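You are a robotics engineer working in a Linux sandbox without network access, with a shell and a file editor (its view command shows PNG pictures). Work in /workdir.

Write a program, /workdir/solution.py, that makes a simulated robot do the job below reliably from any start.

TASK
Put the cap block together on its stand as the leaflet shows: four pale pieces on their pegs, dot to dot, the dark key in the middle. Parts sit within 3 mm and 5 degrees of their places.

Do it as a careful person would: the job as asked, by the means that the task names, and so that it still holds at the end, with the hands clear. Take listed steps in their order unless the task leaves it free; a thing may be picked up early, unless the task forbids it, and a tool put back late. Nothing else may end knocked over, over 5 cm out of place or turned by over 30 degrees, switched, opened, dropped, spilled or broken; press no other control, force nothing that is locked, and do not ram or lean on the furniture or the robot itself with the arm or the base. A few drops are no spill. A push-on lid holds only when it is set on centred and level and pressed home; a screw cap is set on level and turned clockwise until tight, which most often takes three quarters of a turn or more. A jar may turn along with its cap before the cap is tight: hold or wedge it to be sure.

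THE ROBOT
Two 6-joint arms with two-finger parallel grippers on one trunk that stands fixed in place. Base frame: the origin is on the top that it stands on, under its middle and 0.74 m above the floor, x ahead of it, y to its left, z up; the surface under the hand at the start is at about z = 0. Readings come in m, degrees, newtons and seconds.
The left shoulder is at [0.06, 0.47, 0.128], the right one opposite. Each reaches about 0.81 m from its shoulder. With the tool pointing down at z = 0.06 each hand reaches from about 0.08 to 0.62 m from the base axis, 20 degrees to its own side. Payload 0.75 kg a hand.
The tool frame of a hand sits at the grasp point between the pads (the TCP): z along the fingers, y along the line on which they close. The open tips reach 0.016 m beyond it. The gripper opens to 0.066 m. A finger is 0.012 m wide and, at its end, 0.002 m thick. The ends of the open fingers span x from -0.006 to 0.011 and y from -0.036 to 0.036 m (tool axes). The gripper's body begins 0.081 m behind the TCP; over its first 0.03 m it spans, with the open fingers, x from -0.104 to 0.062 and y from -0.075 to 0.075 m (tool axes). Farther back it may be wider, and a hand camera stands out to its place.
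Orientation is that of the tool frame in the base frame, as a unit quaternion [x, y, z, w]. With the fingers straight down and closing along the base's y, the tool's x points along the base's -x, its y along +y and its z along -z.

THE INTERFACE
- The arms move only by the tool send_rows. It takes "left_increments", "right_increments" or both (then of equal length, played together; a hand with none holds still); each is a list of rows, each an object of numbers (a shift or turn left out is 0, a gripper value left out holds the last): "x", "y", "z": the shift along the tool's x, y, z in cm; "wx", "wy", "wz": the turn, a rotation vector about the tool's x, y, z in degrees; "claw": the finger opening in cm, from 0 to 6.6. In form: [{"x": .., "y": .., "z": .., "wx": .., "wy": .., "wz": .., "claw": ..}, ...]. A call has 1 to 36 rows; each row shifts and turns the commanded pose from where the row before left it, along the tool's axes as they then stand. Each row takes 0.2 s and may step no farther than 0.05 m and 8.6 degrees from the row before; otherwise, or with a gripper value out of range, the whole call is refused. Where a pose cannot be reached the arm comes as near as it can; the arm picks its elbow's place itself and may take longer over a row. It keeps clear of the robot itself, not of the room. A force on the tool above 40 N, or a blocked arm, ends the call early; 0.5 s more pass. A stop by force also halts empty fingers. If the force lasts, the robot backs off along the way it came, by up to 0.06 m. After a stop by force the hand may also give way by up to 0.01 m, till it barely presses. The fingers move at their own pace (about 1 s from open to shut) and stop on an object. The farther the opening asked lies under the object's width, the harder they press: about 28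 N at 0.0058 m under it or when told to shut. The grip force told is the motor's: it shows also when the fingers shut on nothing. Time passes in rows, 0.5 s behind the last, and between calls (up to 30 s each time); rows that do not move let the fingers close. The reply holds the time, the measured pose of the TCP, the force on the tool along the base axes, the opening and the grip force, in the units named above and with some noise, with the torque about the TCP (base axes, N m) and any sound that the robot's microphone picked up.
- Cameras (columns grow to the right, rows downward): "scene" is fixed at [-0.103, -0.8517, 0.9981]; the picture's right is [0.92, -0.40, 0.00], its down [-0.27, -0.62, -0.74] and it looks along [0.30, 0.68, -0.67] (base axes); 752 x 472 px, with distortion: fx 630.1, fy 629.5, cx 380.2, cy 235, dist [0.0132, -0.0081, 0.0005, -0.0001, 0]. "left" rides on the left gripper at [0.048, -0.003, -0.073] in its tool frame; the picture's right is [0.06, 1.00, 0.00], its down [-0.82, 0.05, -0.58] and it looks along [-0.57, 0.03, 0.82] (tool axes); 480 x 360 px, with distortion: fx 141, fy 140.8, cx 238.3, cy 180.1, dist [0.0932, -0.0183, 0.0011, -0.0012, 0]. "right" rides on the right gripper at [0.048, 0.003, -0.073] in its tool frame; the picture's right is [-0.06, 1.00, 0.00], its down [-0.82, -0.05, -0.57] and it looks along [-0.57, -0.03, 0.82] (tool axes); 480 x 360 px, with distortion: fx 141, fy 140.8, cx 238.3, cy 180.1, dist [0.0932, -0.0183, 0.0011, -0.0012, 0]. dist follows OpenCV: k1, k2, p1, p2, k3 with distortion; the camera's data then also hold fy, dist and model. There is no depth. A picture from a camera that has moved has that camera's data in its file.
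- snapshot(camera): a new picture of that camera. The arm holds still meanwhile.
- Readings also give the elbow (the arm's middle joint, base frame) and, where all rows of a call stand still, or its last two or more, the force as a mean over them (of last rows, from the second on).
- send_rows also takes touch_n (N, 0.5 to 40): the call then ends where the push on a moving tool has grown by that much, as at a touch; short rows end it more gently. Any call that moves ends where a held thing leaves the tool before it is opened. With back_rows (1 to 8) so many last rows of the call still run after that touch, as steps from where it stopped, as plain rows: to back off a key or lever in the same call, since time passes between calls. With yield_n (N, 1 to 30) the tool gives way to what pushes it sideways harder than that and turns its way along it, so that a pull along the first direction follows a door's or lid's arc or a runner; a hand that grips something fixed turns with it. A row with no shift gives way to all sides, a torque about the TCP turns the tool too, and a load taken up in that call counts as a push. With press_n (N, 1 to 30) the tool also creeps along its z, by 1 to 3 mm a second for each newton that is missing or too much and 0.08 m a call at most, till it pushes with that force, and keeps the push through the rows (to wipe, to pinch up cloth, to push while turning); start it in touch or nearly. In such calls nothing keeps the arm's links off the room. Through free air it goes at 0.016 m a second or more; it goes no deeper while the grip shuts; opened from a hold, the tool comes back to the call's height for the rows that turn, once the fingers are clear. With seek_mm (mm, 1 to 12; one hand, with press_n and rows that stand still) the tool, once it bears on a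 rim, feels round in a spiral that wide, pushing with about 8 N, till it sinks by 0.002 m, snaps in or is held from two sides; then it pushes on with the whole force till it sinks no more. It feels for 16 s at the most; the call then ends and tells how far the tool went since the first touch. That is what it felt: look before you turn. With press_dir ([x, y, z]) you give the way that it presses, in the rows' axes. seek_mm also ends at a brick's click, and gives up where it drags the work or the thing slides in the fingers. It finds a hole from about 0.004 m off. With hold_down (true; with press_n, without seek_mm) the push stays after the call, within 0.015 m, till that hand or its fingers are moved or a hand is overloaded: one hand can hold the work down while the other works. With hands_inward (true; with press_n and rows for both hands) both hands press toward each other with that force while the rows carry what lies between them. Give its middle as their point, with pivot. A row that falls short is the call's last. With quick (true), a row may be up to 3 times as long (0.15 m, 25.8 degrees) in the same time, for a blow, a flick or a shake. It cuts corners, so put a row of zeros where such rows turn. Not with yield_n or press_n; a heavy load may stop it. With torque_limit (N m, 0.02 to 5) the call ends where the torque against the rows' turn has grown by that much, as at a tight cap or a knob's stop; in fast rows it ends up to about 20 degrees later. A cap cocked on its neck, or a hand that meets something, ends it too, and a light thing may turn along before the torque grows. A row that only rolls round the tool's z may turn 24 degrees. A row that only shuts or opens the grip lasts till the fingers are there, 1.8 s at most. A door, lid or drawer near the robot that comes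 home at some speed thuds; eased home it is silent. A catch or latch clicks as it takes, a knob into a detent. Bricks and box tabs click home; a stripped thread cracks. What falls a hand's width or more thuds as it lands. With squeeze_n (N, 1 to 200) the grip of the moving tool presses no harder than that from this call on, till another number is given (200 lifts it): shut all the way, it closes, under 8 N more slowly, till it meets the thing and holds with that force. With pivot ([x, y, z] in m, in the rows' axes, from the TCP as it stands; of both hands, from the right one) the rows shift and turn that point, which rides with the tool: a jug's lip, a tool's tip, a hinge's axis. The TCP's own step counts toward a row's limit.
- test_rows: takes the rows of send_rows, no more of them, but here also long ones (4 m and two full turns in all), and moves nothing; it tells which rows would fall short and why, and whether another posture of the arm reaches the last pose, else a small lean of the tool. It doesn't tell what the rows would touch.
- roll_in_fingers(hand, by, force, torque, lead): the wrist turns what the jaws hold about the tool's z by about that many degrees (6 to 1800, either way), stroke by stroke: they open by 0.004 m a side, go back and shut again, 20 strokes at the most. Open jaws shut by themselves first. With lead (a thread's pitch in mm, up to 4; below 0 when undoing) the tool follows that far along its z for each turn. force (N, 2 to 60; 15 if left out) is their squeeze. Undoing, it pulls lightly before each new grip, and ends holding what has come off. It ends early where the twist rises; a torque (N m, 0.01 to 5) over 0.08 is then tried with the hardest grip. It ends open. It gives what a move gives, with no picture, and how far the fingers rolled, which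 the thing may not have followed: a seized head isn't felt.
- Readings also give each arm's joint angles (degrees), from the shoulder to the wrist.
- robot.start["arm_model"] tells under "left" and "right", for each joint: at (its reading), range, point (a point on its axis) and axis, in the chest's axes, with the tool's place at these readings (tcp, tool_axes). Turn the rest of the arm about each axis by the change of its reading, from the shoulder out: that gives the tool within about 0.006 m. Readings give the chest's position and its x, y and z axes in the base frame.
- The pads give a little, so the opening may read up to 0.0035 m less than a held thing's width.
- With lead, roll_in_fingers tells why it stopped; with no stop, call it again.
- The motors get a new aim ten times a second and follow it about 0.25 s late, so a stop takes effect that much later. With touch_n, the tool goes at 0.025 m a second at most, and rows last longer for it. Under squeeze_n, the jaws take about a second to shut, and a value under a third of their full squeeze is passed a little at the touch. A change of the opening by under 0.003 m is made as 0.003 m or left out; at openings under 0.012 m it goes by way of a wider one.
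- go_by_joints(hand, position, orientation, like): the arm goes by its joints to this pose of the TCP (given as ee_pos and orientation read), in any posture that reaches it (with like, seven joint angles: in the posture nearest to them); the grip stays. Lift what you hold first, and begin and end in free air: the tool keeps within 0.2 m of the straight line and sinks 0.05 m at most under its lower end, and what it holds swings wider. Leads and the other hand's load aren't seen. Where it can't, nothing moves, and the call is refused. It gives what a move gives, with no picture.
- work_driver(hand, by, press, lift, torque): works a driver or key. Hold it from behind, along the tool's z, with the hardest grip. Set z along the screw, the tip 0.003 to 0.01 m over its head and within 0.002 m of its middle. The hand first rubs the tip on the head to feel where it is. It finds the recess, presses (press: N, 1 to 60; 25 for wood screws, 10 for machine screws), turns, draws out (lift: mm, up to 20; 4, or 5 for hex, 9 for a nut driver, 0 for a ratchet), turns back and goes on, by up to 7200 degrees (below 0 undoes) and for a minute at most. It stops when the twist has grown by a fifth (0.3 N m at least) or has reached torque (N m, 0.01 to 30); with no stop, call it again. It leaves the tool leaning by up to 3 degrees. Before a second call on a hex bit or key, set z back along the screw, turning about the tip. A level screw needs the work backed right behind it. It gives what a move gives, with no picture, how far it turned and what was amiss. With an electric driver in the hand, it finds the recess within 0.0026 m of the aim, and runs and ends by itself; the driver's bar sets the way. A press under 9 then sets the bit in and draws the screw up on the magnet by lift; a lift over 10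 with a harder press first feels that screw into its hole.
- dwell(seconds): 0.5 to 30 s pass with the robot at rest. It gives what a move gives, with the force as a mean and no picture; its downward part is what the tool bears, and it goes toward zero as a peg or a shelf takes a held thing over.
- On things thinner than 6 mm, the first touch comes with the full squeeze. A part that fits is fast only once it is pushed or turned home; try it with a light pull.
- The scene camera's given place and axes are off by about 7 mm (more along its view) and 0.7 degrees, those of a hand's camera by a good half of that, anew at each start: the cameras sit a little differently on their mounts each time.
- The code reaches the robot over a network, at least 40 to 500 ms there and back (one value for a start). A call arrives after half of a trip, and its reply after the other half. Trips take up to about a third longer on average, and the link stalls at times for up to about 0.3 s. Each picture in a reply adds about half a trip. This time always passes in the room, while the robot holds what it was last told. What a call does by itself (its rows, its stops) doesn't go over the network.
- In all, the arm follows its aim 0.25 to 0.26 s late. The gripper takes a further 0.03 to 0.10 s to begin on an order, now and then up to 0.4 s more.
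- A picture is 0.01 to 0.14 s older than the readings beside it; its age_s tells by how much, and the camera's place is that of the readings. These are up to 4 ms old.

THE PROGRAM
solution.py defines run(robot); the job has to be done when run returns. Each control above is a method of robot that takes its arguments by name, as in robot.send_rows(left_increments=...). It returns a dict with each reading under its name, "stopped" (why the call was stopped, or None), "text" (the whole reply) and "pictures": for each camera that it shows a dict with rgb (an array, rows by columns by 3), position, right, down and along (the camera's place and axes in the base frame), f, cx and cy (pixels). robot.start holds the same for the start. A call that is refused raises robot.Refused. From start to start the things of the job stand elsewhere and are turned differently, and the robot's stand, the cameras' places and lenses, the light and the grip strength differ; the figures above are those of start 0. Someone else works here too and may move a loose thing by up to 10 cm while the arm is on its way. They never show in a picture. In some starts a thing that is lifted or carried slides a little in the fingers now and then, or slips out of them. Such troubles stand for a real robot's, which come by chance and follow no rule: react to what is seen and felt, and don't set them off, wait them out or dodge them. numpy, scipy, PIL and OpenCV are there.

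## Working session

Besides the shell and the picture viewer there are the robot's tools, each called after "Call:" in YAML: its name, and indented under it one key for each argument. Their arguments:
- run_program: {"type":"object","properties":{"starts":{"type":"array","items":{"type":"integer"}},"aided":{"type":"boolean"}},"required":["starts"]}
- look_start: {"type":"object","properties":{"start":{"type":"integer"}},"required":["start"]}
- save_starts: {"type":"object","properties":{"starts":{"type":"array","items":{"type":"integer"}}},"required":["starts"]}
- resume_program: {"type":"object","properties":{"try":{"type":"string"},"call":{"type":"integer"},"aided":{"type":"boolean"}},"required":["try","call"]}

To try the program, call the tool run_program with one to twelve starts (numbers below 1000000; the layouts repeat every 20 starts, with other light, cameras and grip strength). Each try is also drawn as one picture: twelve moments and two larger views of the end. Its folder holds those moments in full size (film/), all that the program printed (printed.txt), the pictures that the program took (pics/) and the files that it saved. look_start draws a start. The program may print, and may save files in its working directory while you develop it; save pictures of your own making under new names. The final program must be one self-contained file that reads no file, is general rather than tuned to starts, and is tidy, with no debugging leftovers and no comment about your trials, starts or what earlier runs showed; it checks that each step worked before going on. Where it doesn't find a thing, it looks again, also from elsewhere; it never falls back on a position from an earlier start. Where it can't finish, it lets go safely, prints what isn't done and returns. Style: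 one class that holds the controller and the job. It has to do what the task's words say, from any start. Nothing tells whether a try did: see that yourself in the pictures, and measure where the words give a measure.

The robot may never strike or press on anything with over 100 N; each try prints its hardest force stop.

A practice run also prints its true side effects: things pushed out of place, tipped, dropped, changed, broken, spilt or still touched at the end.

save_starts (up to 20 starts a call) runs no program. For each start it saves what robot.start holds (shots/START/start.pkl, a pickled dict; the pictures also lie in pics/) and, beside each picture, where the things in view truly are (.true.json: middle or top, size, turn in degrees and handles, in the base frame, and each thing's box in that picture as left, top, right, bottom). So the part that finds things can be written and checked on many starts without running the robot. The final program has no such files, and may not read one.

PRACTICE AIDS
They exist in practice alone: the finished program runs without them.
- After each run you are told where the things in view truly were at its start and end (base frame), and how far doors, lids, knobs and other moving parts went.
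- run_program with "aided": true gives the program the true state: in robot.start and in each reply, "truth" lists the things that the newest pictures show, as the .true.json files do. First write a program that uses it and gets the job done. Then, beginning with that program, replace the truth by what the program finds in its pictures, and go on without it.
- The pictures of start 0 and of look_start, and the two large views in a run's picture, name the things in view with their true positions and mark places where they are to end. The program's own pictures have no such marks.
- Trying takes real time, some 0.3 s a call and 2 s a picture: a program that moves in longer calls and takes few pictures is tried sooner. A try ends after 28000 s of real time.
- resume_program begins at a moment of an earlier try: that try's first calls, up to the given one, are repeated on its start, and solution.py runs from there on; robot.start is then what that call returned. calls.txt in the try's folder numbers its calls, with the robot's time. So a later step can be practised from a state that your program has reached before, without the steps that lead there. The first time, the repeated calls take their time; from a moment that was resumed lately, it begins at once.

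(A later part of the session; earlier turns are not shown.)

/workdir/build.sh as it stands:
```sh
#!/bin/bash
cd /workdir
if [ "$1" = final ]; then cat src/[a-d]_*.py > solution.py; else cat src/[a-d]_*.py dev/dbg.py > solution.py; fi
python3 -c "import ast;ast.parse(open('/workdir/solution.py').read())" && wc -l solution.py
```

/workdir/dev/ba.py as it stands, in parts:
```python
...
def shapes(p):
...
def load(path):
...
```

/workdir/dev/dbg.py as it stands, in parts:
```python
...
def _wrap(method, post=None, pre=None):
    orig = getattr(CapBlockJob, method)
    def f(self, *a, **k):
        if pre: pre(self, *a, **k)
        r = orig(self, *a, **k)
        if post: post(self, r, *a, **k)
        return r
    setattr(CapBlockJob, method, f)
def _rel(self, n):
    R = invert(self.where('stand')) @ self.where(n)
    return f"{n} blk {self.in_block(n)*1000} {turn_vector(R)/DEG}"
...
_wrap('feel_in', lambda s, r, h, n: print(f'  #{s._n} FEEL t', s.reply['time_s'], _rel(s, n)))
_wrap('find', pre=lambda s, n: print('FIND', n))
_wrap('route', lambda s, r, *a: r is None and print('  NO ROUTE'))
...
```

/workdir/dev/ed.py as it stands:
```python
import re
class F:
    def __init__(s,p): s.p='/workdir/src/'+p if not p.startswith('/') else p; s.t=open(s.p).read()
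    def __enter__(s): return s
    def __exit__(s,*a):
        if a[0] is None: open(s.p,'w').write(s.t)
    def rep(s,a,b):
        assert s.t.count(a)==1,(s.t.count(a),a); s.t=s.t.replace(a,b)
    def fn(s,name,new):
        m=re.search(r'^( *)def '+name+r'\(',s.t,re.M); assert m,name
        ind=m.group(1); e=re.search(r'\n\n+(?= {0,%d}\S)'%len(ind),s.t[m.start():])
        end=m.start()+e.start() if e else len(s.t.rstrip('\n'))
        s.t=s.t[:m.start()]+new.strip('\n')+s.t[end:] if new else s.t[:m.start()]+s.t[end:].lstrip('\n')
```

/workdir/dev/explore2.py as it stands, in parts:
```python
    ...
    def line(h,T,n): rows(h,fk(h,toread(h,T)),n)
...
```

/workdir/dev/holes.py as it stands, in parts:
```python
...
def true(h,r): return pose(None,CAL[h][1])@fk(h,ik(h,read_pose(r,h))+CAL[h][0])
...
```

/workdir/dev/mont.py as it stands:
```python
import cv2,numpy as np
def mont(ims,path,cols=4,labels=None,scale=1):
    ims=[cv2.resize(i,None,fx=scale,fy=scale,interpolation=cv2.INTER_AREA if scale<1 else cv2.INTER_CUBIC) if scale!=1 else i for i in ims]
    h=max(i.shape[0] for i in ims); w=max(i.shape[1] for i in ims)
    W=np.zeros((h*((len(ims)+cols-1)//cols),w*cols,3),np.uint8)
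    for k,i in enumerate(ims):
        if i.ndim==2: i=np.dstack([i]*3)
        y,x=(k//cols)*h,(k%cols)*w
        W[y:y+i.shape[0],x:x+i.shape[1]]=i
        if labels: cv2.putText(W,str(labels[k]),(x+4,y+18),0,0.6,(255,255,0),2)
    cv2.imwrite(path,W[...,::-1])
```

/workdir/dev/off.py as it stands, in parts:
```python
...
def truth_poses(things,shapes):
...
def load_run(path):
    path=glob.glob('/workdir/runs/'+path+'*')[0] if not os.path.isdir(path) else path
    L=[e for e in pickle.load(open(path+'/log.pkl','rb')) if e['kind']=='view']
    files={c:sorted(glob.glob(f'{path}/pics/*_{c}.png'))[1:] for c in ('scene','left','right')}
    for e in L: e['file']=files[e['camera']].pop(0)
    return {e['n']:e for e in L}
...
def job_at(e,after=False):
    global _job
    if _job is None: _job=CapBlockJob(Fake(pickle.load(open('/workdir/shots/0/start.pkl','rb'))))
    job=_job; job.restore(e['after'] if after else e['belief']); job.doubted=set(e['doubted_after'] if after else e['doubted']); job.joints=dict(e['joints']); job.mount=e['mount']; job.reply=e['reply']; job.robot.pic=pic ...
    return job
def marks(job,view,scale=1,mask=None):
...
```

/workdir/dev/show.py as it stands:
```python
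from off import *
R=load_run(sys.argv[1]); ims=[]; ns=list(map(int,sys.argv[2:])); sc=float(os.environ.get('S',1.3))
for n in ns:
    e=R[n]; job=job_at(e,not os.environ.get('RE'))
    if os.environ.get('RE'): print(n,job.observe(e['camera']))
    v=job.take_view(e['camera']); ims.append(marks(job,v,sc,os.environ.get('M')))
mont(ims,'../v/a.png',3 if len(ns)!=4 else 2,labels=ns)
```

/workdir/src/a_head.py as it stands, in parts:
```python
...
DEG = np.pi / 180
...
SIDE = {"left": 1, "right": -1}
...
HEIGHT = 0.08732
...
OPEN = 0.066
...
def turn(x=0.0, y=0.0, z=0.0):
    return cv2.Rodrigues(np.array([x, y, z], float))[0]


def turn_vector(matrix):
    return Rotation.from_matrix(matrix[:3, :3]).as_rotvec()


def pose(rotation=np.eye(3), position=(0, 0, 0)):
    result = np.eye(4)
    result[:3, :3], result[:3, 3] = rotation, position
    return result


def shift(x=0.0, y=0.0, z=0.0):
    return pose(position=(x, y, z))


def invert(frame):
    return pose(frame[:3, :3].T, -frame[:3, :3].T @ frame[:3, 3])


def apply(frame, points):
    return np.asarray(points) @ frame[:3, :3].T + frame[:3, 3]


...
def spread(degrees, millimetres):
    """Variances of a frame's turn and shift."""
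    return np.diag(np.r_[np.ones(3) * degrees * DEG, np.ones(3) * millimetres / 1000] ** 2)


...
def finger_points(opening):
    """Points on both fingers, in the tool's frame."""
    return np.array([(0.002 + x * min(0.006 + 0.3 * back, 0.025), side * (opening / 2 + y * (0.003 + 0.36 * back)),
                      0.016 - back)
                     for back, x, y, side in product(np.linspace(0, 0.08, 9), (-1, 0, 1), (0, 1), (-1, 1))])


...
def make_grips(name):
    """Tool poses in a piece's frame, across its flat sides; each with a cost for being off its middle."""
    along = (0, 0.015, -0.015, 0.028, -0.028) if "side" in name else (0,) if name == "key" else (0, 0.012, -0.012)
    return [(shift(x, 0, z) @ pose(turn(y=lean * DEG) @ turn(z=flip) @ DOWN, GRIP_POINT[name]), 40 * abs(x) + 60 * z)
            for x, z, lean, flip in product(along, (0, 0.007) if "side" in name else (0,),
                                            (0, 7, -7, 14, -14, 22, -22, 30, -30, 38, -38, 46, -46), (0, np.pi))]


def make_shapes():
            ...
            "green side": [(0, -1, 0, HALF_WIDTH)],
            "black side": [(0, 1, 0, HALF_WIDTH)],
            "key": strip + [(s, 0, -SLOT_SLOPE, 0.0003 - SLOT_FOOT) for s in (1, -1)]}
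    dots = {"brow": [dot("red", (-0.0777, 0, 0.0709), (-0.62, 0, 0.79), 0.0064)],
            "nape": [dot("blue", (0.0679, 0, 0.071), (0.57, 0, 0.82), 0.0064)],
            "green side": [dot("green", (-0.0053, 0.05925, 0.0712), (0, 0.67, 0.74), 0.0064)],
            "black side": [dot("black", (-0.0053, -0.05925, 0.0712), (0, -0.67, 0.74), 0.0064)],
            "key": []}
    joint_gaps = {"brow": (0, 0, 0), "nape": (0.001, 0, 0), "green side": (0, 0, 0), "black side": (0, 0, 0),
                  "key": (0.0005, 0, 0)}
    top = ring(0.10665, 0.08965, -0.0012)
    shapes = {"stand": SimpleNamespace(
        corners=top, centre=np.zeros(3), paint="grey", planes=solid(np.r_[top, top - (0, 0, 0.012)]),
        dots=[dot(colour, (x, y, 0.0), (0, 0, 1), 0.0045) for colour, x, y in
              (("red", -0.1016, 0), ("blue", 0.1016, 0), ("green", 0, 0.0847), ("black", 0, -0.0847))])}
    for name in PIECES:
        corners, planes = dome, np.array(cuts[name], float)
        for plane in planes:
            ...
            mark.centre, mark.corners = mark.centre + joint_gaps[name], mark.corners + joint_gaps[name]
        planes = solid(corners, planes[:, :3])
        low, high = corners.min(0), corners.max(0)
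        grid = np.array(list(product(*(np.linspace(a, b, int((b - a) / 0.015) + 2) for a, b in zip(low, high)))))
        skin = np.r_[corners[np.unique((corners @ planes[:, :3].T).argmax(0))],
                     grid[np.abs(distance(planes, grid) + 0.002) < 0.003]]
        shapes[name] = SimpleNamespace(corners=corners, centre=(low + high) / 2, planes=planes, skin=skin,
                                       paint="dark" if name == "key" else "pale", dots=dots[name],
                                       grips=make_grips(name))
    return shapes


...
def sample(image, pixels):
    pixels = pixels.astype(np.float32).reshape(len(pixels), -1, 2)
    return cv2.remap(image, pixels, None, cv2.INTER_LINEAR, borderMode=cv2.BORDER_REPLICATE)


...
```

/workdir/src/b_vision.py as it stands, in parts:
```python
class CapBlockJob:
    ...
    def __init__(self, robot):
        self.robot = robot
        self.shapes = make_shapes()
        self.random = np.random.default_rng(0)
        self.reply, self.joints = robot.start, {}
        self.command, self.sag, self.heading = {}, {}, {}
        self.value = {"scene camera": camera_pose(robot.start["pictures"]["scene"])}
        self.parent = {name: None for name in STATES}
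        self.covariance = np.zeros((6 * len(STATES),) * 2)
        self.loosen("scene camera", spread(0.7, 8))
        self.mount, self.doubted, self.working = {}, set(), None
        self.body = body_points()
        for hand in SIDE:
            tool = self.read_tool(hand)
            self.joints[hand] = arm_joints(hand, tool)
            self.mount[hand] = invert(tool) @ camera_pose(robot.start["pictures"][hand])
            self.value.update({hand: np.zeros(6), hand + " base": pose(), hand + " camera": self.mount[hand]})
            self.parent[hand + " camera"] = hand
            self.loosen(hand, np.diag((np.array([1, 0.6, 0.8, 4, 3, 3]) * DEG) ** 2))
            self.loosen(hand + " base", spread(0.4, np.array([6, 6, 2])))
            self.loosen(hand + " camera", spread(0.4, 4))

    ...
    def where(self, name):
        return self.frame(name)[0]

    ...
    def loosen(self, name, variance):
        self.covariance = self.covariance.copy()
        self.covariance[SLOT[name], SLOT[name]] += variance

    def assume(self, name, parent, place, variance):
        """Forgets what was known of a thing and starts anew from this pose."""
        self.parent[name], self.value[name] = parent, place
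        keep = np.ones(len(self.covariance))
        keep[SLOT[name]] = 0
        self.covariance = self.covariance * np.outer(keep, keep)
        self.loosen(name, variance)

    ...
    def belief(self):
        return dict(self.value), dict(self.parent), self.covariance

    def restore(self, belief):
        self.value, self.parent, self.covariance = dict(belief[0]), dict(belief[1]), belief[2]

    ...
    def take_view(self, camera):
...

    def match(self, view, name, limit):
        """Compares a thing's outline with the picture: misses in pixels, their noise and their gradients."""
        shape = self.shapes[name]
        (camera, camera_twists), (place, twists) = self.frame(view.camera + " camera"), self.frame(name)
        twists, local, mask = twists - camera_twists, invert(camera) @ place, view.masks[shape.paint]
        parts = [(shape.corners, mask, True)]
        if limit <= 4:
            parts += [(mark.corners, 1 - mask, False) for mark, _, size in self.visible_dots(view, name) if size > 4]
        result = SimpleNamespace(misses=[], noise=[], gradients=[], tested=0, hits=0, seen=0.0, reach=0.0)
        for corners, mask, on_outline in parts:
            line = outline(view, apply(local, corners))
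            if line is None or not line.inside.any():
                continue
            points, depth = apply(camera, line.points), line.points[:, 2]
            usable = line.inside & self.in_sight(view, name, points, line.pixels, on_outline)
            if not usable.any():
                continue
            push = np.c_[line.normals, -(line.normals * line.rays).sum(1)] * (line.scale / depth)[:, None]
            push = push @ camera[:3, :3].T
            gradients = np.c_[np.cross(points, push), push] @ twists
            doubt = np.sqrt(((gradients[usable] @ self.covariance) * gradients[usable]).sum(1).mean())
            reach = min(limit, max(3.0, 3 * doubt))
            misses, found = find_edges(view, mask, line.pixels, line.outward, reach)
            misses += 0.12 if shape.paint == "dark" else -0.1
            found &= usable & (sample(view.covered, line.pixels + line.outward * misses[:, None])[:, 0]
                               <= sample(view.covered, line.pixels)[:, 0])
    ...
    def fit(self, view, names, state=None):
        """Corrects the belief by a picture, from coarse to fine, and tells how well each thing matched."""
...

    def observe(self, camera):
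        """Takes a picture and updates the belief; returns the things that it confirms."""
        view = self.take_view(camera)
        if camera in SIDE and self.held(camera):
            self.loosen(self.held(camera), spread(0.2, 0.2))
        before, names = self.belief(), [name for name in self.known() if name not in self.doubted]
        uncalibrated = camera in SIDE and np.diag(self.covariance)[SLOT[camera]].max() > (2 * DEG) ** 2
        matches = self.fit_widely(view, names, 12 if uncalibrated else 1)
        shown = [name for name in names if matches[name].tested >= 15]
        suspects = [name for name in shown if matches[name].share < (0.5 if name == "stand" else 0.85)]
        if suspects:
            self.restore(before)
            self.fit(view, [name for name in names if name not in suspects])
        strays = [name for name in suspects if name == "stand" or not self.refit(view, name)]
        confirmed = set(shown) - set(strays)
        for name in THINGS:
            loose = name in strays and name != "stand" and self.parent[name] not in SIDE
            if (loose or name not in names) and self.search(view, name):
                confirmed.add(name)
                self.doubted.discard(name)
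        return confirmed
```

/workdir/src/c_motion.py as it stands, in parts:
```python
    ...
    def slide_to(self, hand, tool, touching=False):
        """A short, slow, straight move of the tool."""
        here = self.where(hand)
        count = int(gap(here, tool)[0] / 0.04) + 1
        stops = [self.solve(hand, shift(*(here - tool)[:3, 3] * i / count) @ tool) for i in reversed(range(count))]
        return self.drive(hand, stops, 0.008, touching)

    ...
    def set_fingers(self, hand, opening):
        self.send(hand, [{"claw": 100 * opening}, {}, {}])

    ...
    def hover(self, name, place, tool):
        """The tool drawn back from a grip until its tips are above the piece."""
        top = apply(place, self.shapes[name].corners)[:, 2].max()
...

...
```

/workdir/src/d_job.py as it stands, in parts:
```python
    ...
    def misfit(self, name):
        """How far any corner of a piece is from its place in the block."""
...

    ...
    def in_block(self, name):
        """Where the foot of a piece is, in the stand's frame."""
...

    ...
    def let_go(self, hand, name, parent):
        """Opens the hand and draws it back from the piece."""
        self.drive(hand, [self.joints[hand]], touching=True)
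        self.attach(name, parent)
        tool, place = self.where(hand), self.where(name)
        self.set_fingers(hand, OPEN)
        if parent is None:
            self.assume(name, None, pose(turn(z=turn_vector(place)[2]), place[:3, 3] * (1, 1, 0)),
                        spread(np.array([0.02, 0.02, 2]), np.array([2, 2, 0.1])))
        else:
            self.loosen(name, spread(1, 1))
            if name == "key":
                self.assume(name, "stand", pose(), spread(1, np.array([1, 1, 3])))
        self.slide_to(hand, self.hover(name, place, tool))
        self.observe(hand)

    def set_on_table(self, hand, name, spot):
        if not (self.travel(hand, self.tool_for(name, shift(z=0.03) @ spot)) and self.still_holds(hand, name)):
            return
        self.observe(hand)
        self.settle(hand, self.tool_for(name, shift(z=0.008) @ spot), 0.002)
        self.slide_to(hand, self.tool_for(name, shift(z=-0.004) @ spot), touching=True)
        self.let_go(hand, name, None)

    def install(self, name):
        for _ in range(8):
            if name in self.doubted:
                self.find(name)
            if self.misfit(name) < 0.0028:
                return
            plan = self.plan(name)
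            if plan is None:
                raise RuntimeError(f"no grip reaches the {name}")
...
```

```bash
cd /workdir/dev; export OMP_NUM_THREADS=1; cat > t10.py <<'EOF'
from off import *
R=load_run(sys.argv[1]); s=int(sys.argv[2])
for n,e in R.items():
    if 'key' not in e['after'][0] or e['after'][1]['key'] is not None or e['camera']=='scene': continue
    job=job_at(e,True); v=job.take_view(e['camera'])
    tr=truth_poses(json.load(open(glob.glob(f'../shots/{s}/pics/*scene.true.json')[0]))['things'],job.shapes)
    W=job.where('key')
    if abs(turn_vector(invert(W)@tr['key'])[2])>1.5: W=W@shift(.001)@pose(turn(z=np.pi))
    b2=job.belief(); out=[]
    for flip in (0,1):
        job.restore(b2); job.assume('key',None,W@shift(.001*flip)@pose(turn(z=np.pi*flip)),spread(np.array([.02,.02,1]),np.array([1,1,.1])))
        m=job.fit(v,['key'])['key']
        if m.tested<20: break
        r=np.concatenate(m.misses); out.append((np.log1p((r/0.4)**2).mean().round(3),m.hits,m.tested))
    if len(out)==2:
        c=apply(invert(W),job.where(e['camera']+' camera')[:3,3])
        print(n,c.round(2),[tuple(map(float,o)) for o in out], round((out[1][0]-out[0][0])*out[0][2],1))
EOF
python3 t10.py 008 0; python3 show.py 008 139 141 194 198 200 217
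```

```text
18 [-0.24  0.25  0.29] [(0.294, 27.0, 28.0), (0.342, 27.0, 28.0)] 1.3
24 [-0.3   0.3   0.21] [(0.608, 19.0, 22.0), (0.659, 17.0, 22.0)] 1.1
26 [-0.19  0.31  0.24] [(0.581, 23.0, 27.0), (0.654, 23.0, 26.0)] 2.0
29 [0.01 0.36 0.21] [(0.233, 26.0, 27.0), (0.449, 26.0, 28.0)] 5.8
31 [0.01 0.36 0.19] [(0.307, 27.0, 29.0), (0.312, 28.0, 29.0)] 0.1
33 [0.01 0.36 0.16] [(0.084, 32.0, 33.0), (0.211, 31.0, 32.0)] 4.2
35 [0.01 0.36 0.12] [(0.132, 27.0, 28.0), (0.152, 27.0, 28.0)] 0.6
37 [0.01 0.36 0.12] [(0.111, 23.0, 24.0), (0.127, 23.0, 24.0)] 0.4
39 [0.01 0.36 0.15] [(0.073, 22.0, 24.0), (0.148, 22.0, 24.0)] 1.8
70 [-0.2   0.13  0.22] [(0.17, 35.0, 50.0), (0.163, 35.0, 50.0)] -0.4
73 [-0.2   0.13  0.21] [(0.14, 35.0, 47.0), (0.142, 35.0, 47.0)] 0.1
75 [-0.2   0.13  0.2 ] [(0.071, 26.0, 40.0), (0.069, 26.0, 40.0)] -0.1
80 [-0.2   0.13  0.18] [(0.357, 15.0, 24.0), (0.36, 15.0, 24.0)] 0.1
84 [-0.19  0.16  0.27] [(0.222, 60.0, 73.0), (0.29, 61.0, 73.0)] 5.0
88 [-0.05  0.08  0.2 ] [(0.585, 47.0, 63.0), (0.763, 42.0, 63.0)] 11.2
90 [-0.05  0.08  0.18] [(0.553, 41.0, 64.0), (0.74, 42.0, 64.0)] 12.0
92 [-0.05  0.08  0.16] [(0.366, 25.0, 42.0), (0.369, 24.0, 40.0)] 0.1
99 [-0.04  0.07  0.15] [(0.258, 22.0, 31.0), (0.311, 19.0, 29.0)] 1.6
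139 [0.13 0.13 0.21] [(0.28, 63.0, 74.0), (0.31, 62.0, 75.0)] 2.2
141 [0.13 0.13 0.19] [(0.194, 50.0, 63.0), (0.197, 50.0, 63.0)] 0.2
143 [0.13 0.12 0.16] [(0.26, 29.0, 48.0), (0.267, 29.0, 48.0)] 0.3
149 [0.12 0.12 0.15] [(0.32, 24.0, 40.0), (0.341, 25.0, 42.0)] 0.8
194 [0.08 0.   0.19] [(0.263, 71.0, 80.0), (0.484, 69.0, 80.0)] 17.7
196 [0.08 0.   0.18] [(0.328, 72.0, 84.0), (0.51, 73.0, 84.0)] 15.3
198 [0.08 0.   0.16] [(0.379, 81.0, 96.0), (0.738, 79.0, 95.0)] 34.5
200 [0.07 0.   0.14] [(0.327, 96.0, 113.0), (0.956, 88.0, 113.0)] 71.1
```

View /workdir/v/a.png

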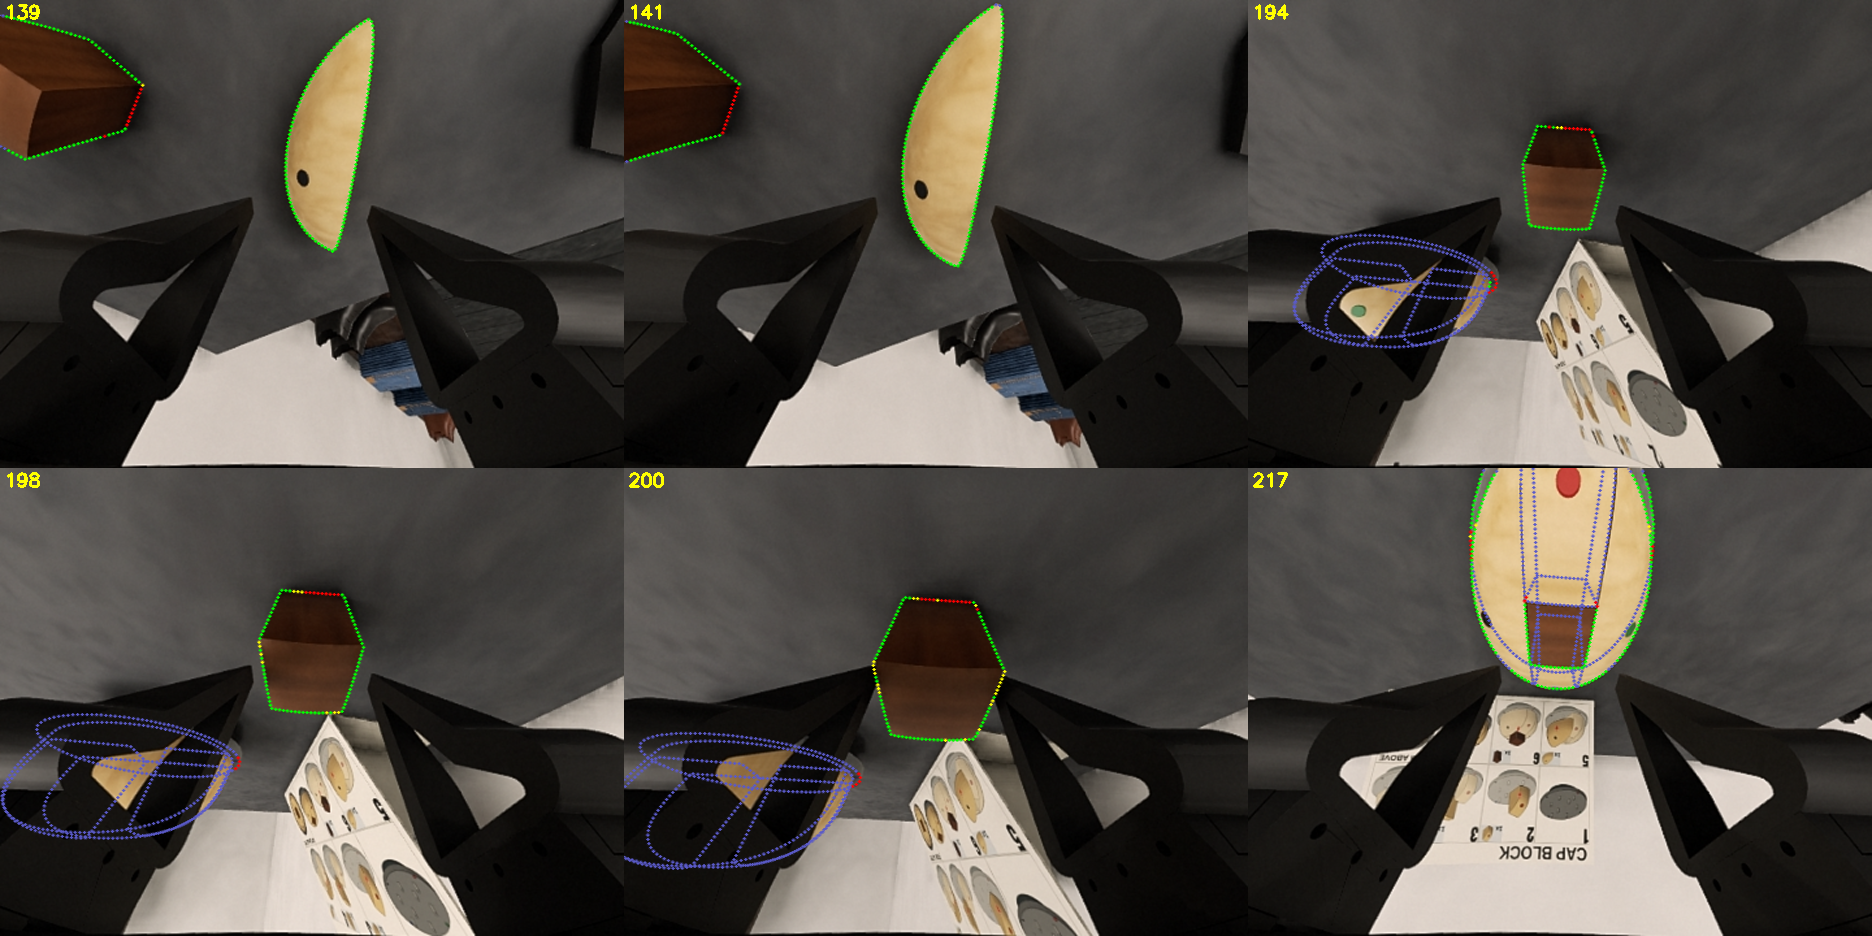

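```bash
cd /workdir/dev; export OMP_NUM_THREADS=1; python3 - <<'EOF'
from off import *
ims=[cv2.imread(glob.glob(f'../shots/{s}/pics/*scene.png')[0])[60:440,180:700,::-1] for s in range(20)]
mont([cv2.resize(i,None,fx=.75,fy=.75,interpolation=cv2.INTER_AREA) for i in ims],'../v/b.png',5,labels=list(range(20)))
EOF
M=grey python3 show.py 008 18 24 43 47 127 132 161 186 190
```

```text
Traceback (most recent call last):
  File "/workdir/dev/show.py", line 4, in <module>
    e=R[n]; job=job_at(e,not os.environ.get('RE'))
      ~^^^
KeyError: 47
```

View /workdir/v/b.png

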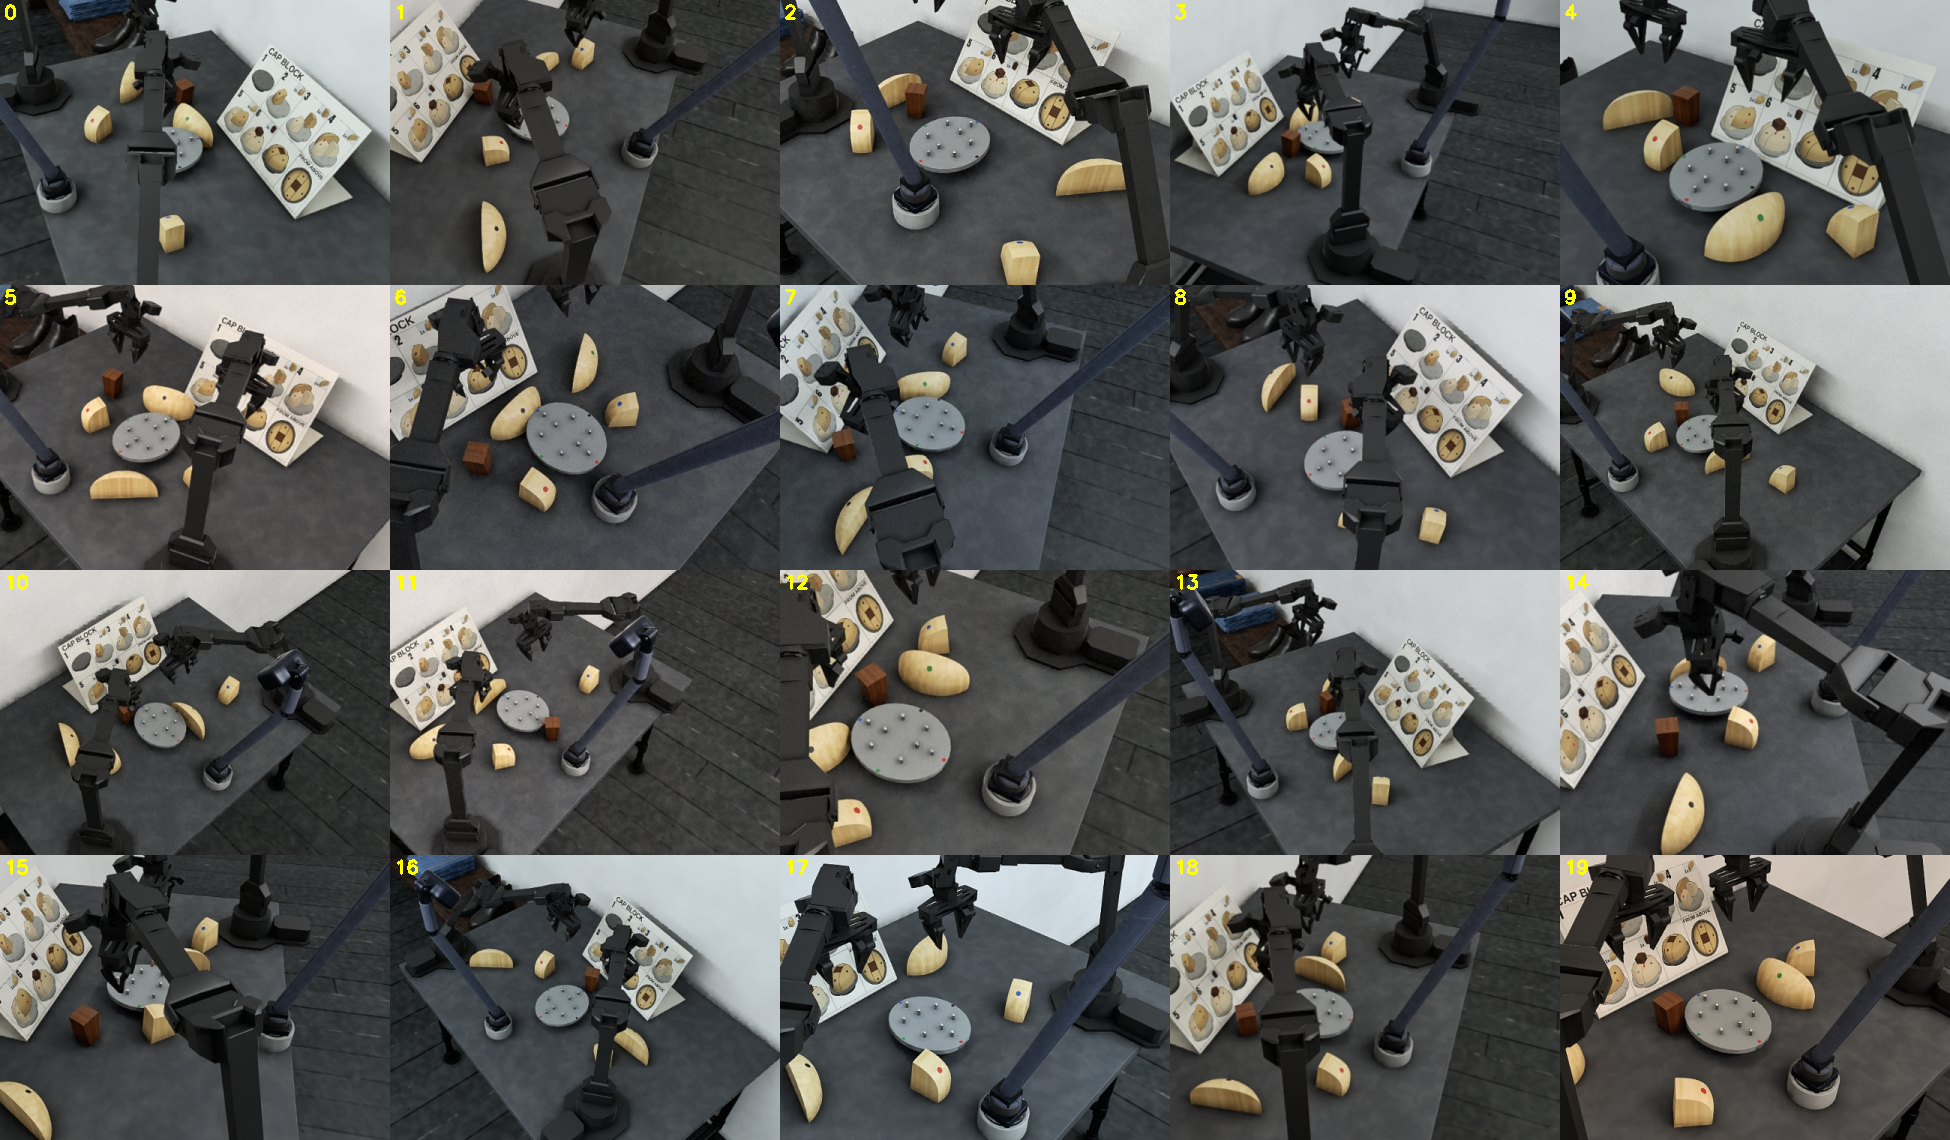

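```bash
cd /workdir/src; PYTHONPATH=../dev python3 - <<'EOF'
from ed import F
with F('a_head.py') as f:
    f.rep('''    joint_gaps = {"brow": (0, 0, 0), "nape": (0.001, 0, 0), "green side": (0, 0, 0), "black side": (0, 0, 0),
                  "key": (0.0005, 0, 0)}''','''    joint_gaps = {"brow": (0, 0, 0), "nape": (0.001, 0, 0), "green side": (0.0005, 0.0006, 0),
                  "black side": (0.0005, -0.0006, 0), "key": (0.0005, 0, 0)}''')
    f.rep('''                                       grips=make_grips(name))
    return shapes''','''                                       grips=make_grips(name))
    shapes["key"].cap = shapes["key"].corners[shapes["key"].corners[:, 2] > 0.9 * HEIGHT]
    return shapes''')
with F('b_vision.py') as f:
    f.rep('''        self.mount, self.doubted, self.working = {}, set(), None
''','''        self.mount, self.doubted, self.working = {}, set(), None
        self.key_evidence = 0.0
''')
    f.rep('''    def match(self, view, name, limit):''','''    def traced(self, name):
        """The corners whose outline shows: of the key in its slot, only the top."""
        return self.shapes[name].cap if name == "key" and self.parent[name] == "stand" else self.shapes[name].corners

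    def match(self, view, name, limit):''')
    f.rep("parts = [(shape.corners, mask, True)]","parts = [(self.traced(name), mask, True)]")
    f.rep('''            if not usable.any():
                continue
''','''            if shape.paint == "dark":
                usable &= sample(view.balanced, line.pixels - 2 * line.outward)[:, 0].max(1) > 26
            if not usable.any():
                continue
''')
    f.rep('''    def observe(self, camera):''','''    def weigh_key(self, view):
        """Weighs which way round the key is, from the slight slope of its top."""
        before, place, centre = self.belief(), self.value["key"], self.shapes["key"].centre
        places, costs = (place, place @ shift(*centre) @ pose(turn(z=np.pi)) @ shift(*-centre)), []
        for guess in places:
            self.assume("key", None, guess, spread(np.array([0.02, 0.02, 1]), np.array([1, 1, 0.1])))
            match = self.fit(view, ["key"])["key"]
            costs.append(np.log1p((np.concatenate(match.misses + [[1.0]]) / 0.4) ** 2).mean() * match.tested)
            self.restore(before)
        self.key_evidence += costs[1] - costs[0]
        if self.key_evidence < 0:
            self.value["key"], self.key_evidence = places[1], -self.key_evidence

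    def observe(self, camera):''')
    f.rep('''                self.doubted.discard(name)
        return confirmed''','''                self.doubted.discard(name)
                self.key_evidence *= name != "key"
        if camera in SIDE and "key" in confirmed and self.parent["key"] is None:
            self.weigh_key(view)
        return confirmed''')
EOF
cd ../dev; export OMP_NUM_THREADS=1; cat >> dbg.py <<'EOF'
EOF
python3 - <<'EOF'
from ed import F
with F('/workdir/dev/dbg.py') as f:
    f.rep("_wrap('find',","_wrap('weigh_key', lambda s, r, v: print('  keyev', round(s.key_evidence, 1), round(turn_vector(s.where('key'))[2]/DEG)))\n_wrap('find',")
EOF
cat > t11.py <<'EOF'
from off import *
R=load_run('008'); e=R[217]; job=job_at(e)
job.assume("key", "stand", pose(), spread(1, np.array([1, 1, 3])))
print(job.observe('left'), job.in_block('key')*1000, job.misfit('key'))
for n in (139,194,200,202):
    job=job_at(R[n]); v=job.take_view('left'); m=job.fit(v,['key'])['key']; print(n,m.hits,m.tested)
EOF
python3 t11.py; cd ..; ./build.sh
```

```text
{'green side', 'key', 'stand', 'black side'} [-2.0868 -0.5054  5.5864] 0.00623143451319132
139 60 62
194 69 80
200 89 113
202 77 107
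1172 solution.py
```

```bash
cd /workdir/dev; export OMP_NUM_THREADS=1; cat > t11.py <<'EOF'
from off import *
R=load_run('008'); e=R[217]; job=job_at(e)
ims=[]
for flip in (0,1):
    job=job_at(e)
    job.assume("key", "stand", shift(.001*flip)@pose(turn(z=np.pi*flip)), spread(1, np.array([1, 1, 3])))
    v=job.take_view('left')
    ims.append(marks(job,v,5)[300:1000,850:1550])
    print(job.observe('left'), job.in_block('key')*1000, job.misfit('key'), turn_vector(job.value['key'])/DEG)
    ims.append(marks(job,v,5)[300:1000,850:1550])
mont(ims,'../v/a.png',2)
EOF
python3 t11.py
```

```text
{'black side', 'green side', 'key', 'stand'} [-2.0822 -0.5066  5.6159] 0.006260596672665269 [-0.34   -0.1759  0.2034]
{'black side', 'green side', 'key', 'stand'} [-4.0472 -0.4548  4.8299] 0.07350781357309066 [  -2.3281   -0.4306 -179.7232]
```

View /workdir/v/a.png

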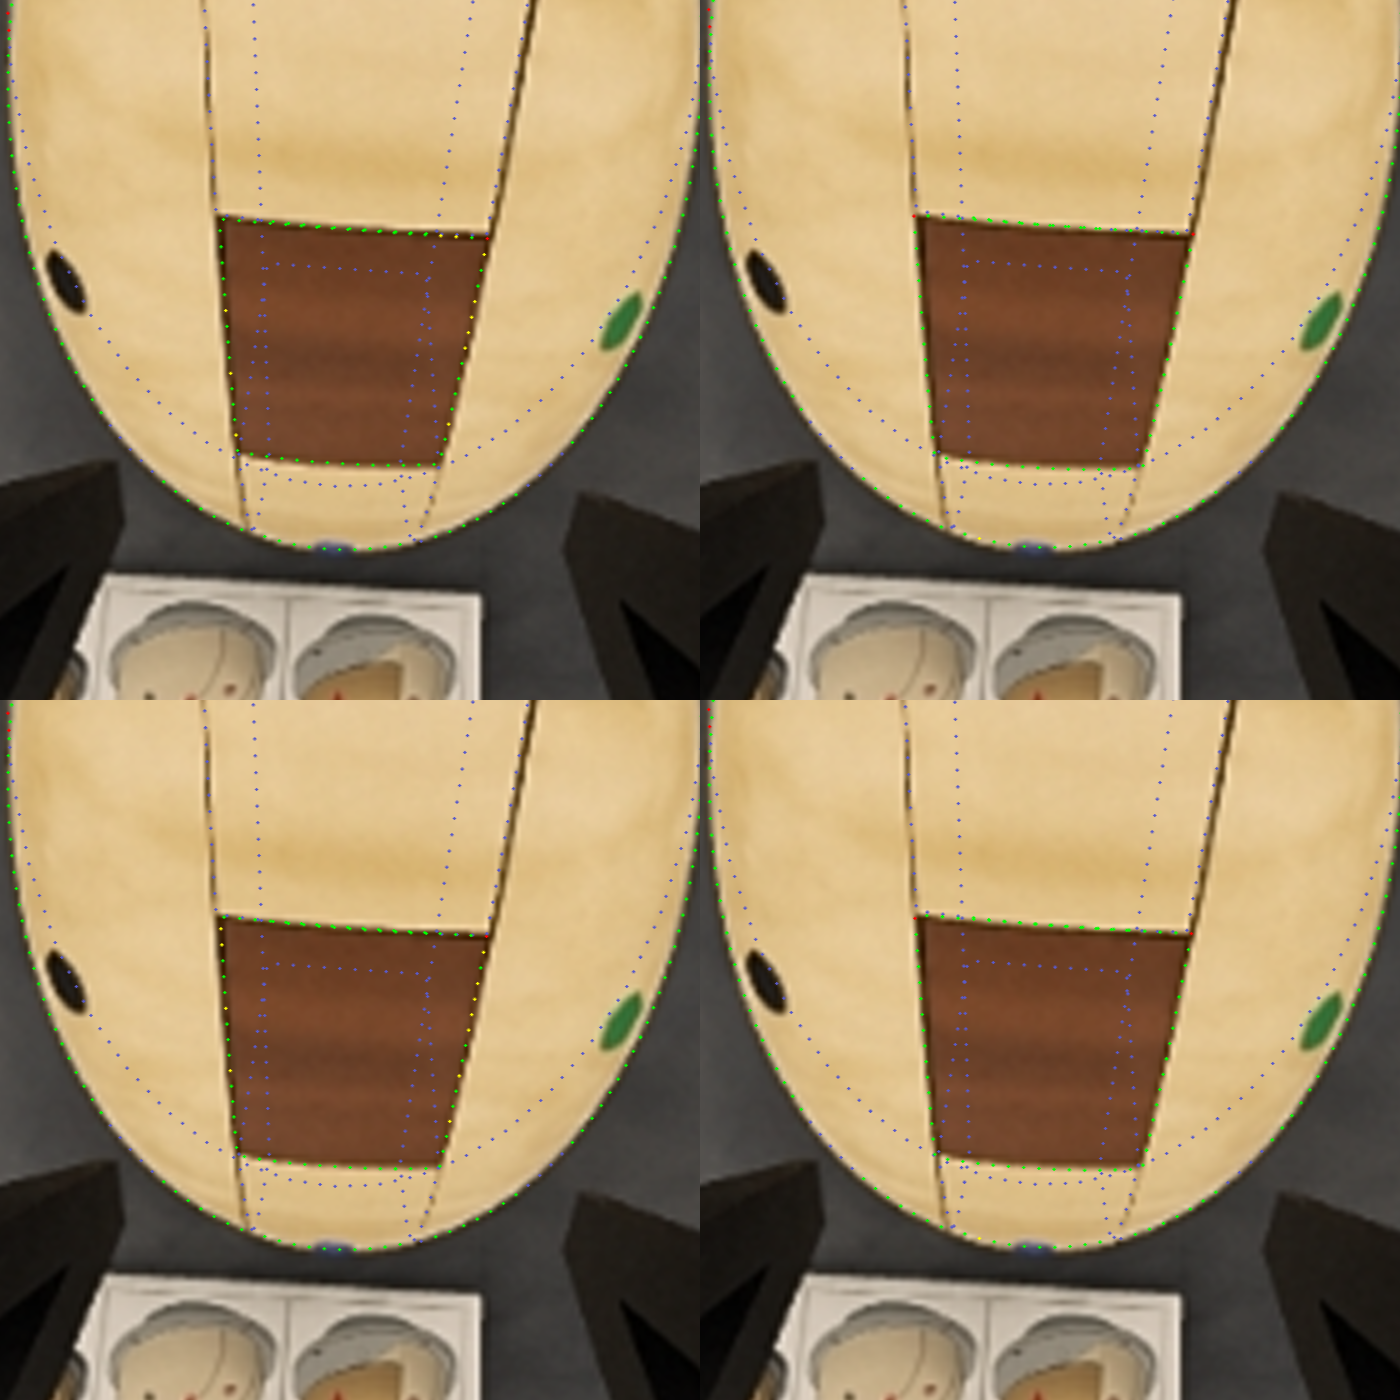

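```bash
cd /workdir/src; PYTHONPATH=../dev python3 - <<'EOF'
from ed import F
with F('a_head.py') as f:
    f.rep('''    shapes["key"].cap = shapes["key"].corners[shapes["key"].corners[:, 2] > 0.9 * HEIGHT]
''','''    key = shapes["key"]
    key.mouth = key.corners[key.corners[:, 2] > 0.9 * HEIGHT] * (1.025, 1.04, 1)
''')
with F('b_vision.py') as f:
    f.fn('traced','''    def traced(self, name):
        """The corners whose outline shows: of the seated key, only its top with the dark joints round it."""
        shape = self.shapes[name]
        return shape.mouth if name == "key" and self.parent[name] == "stand" else shape.corners''')
with F('d_job.py') as f:
    f.rep('''        else:
            self.loosen(name, spread(1, 1))
            if name == "key":
                self.assume(name, "stand", pose(), spread(1, np.array([1, 1, 3])))
        self.slide_to(hand, self.hover(name, place, tool))
        self.observe(hand)
''','''        else:
            self.loosen(name, spread(1, 1))
        self.slide_to(hand, self.hover(name, place, tool))
        if name == "key" and parent:
            self.press_key(hand)
        self.observe(hand)

    def press_key(self, hand):
        """Presses the key home with the shut fingertips, which also tells how high it sits."""
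        start, tips = self.where(hand), finger_points(0)
        lowest = tips[apply(start, tips)[:, 2].argmin()]
        self.set_fingers(hand, 0)
        for depth in (-0.012, 0.005, 0.012):
            tool = shift(*apply(self.where("stand"), (0, 0, HEIGHT - depth)) - apply(start, lowest)) @ start
            self.slide_to(hand, tool, touching=depth > 0)
            height = apply(invert(self.where("stand")) @ self.where(hand), lowest)[2] - HEIGHT
            if height < 0.0015:
                break
        self.assume("key", "stand", shift(z=max(height, 0)), spread(0.3, 0.5))
        self.slide_to(hand, start)
        self.set_fingers(hand, OPEN)
''')
with F('/workdir/dev/dbg.py') as f:
    f.rep("_wrap('find',","_wrap('press_key', lambda s, r, h: print('PRESSKEY', _rel(s, 'key')))\n_wrap('find',")
EOF
cd ..; ./build.sh
```

```text
1190 solution.py
```

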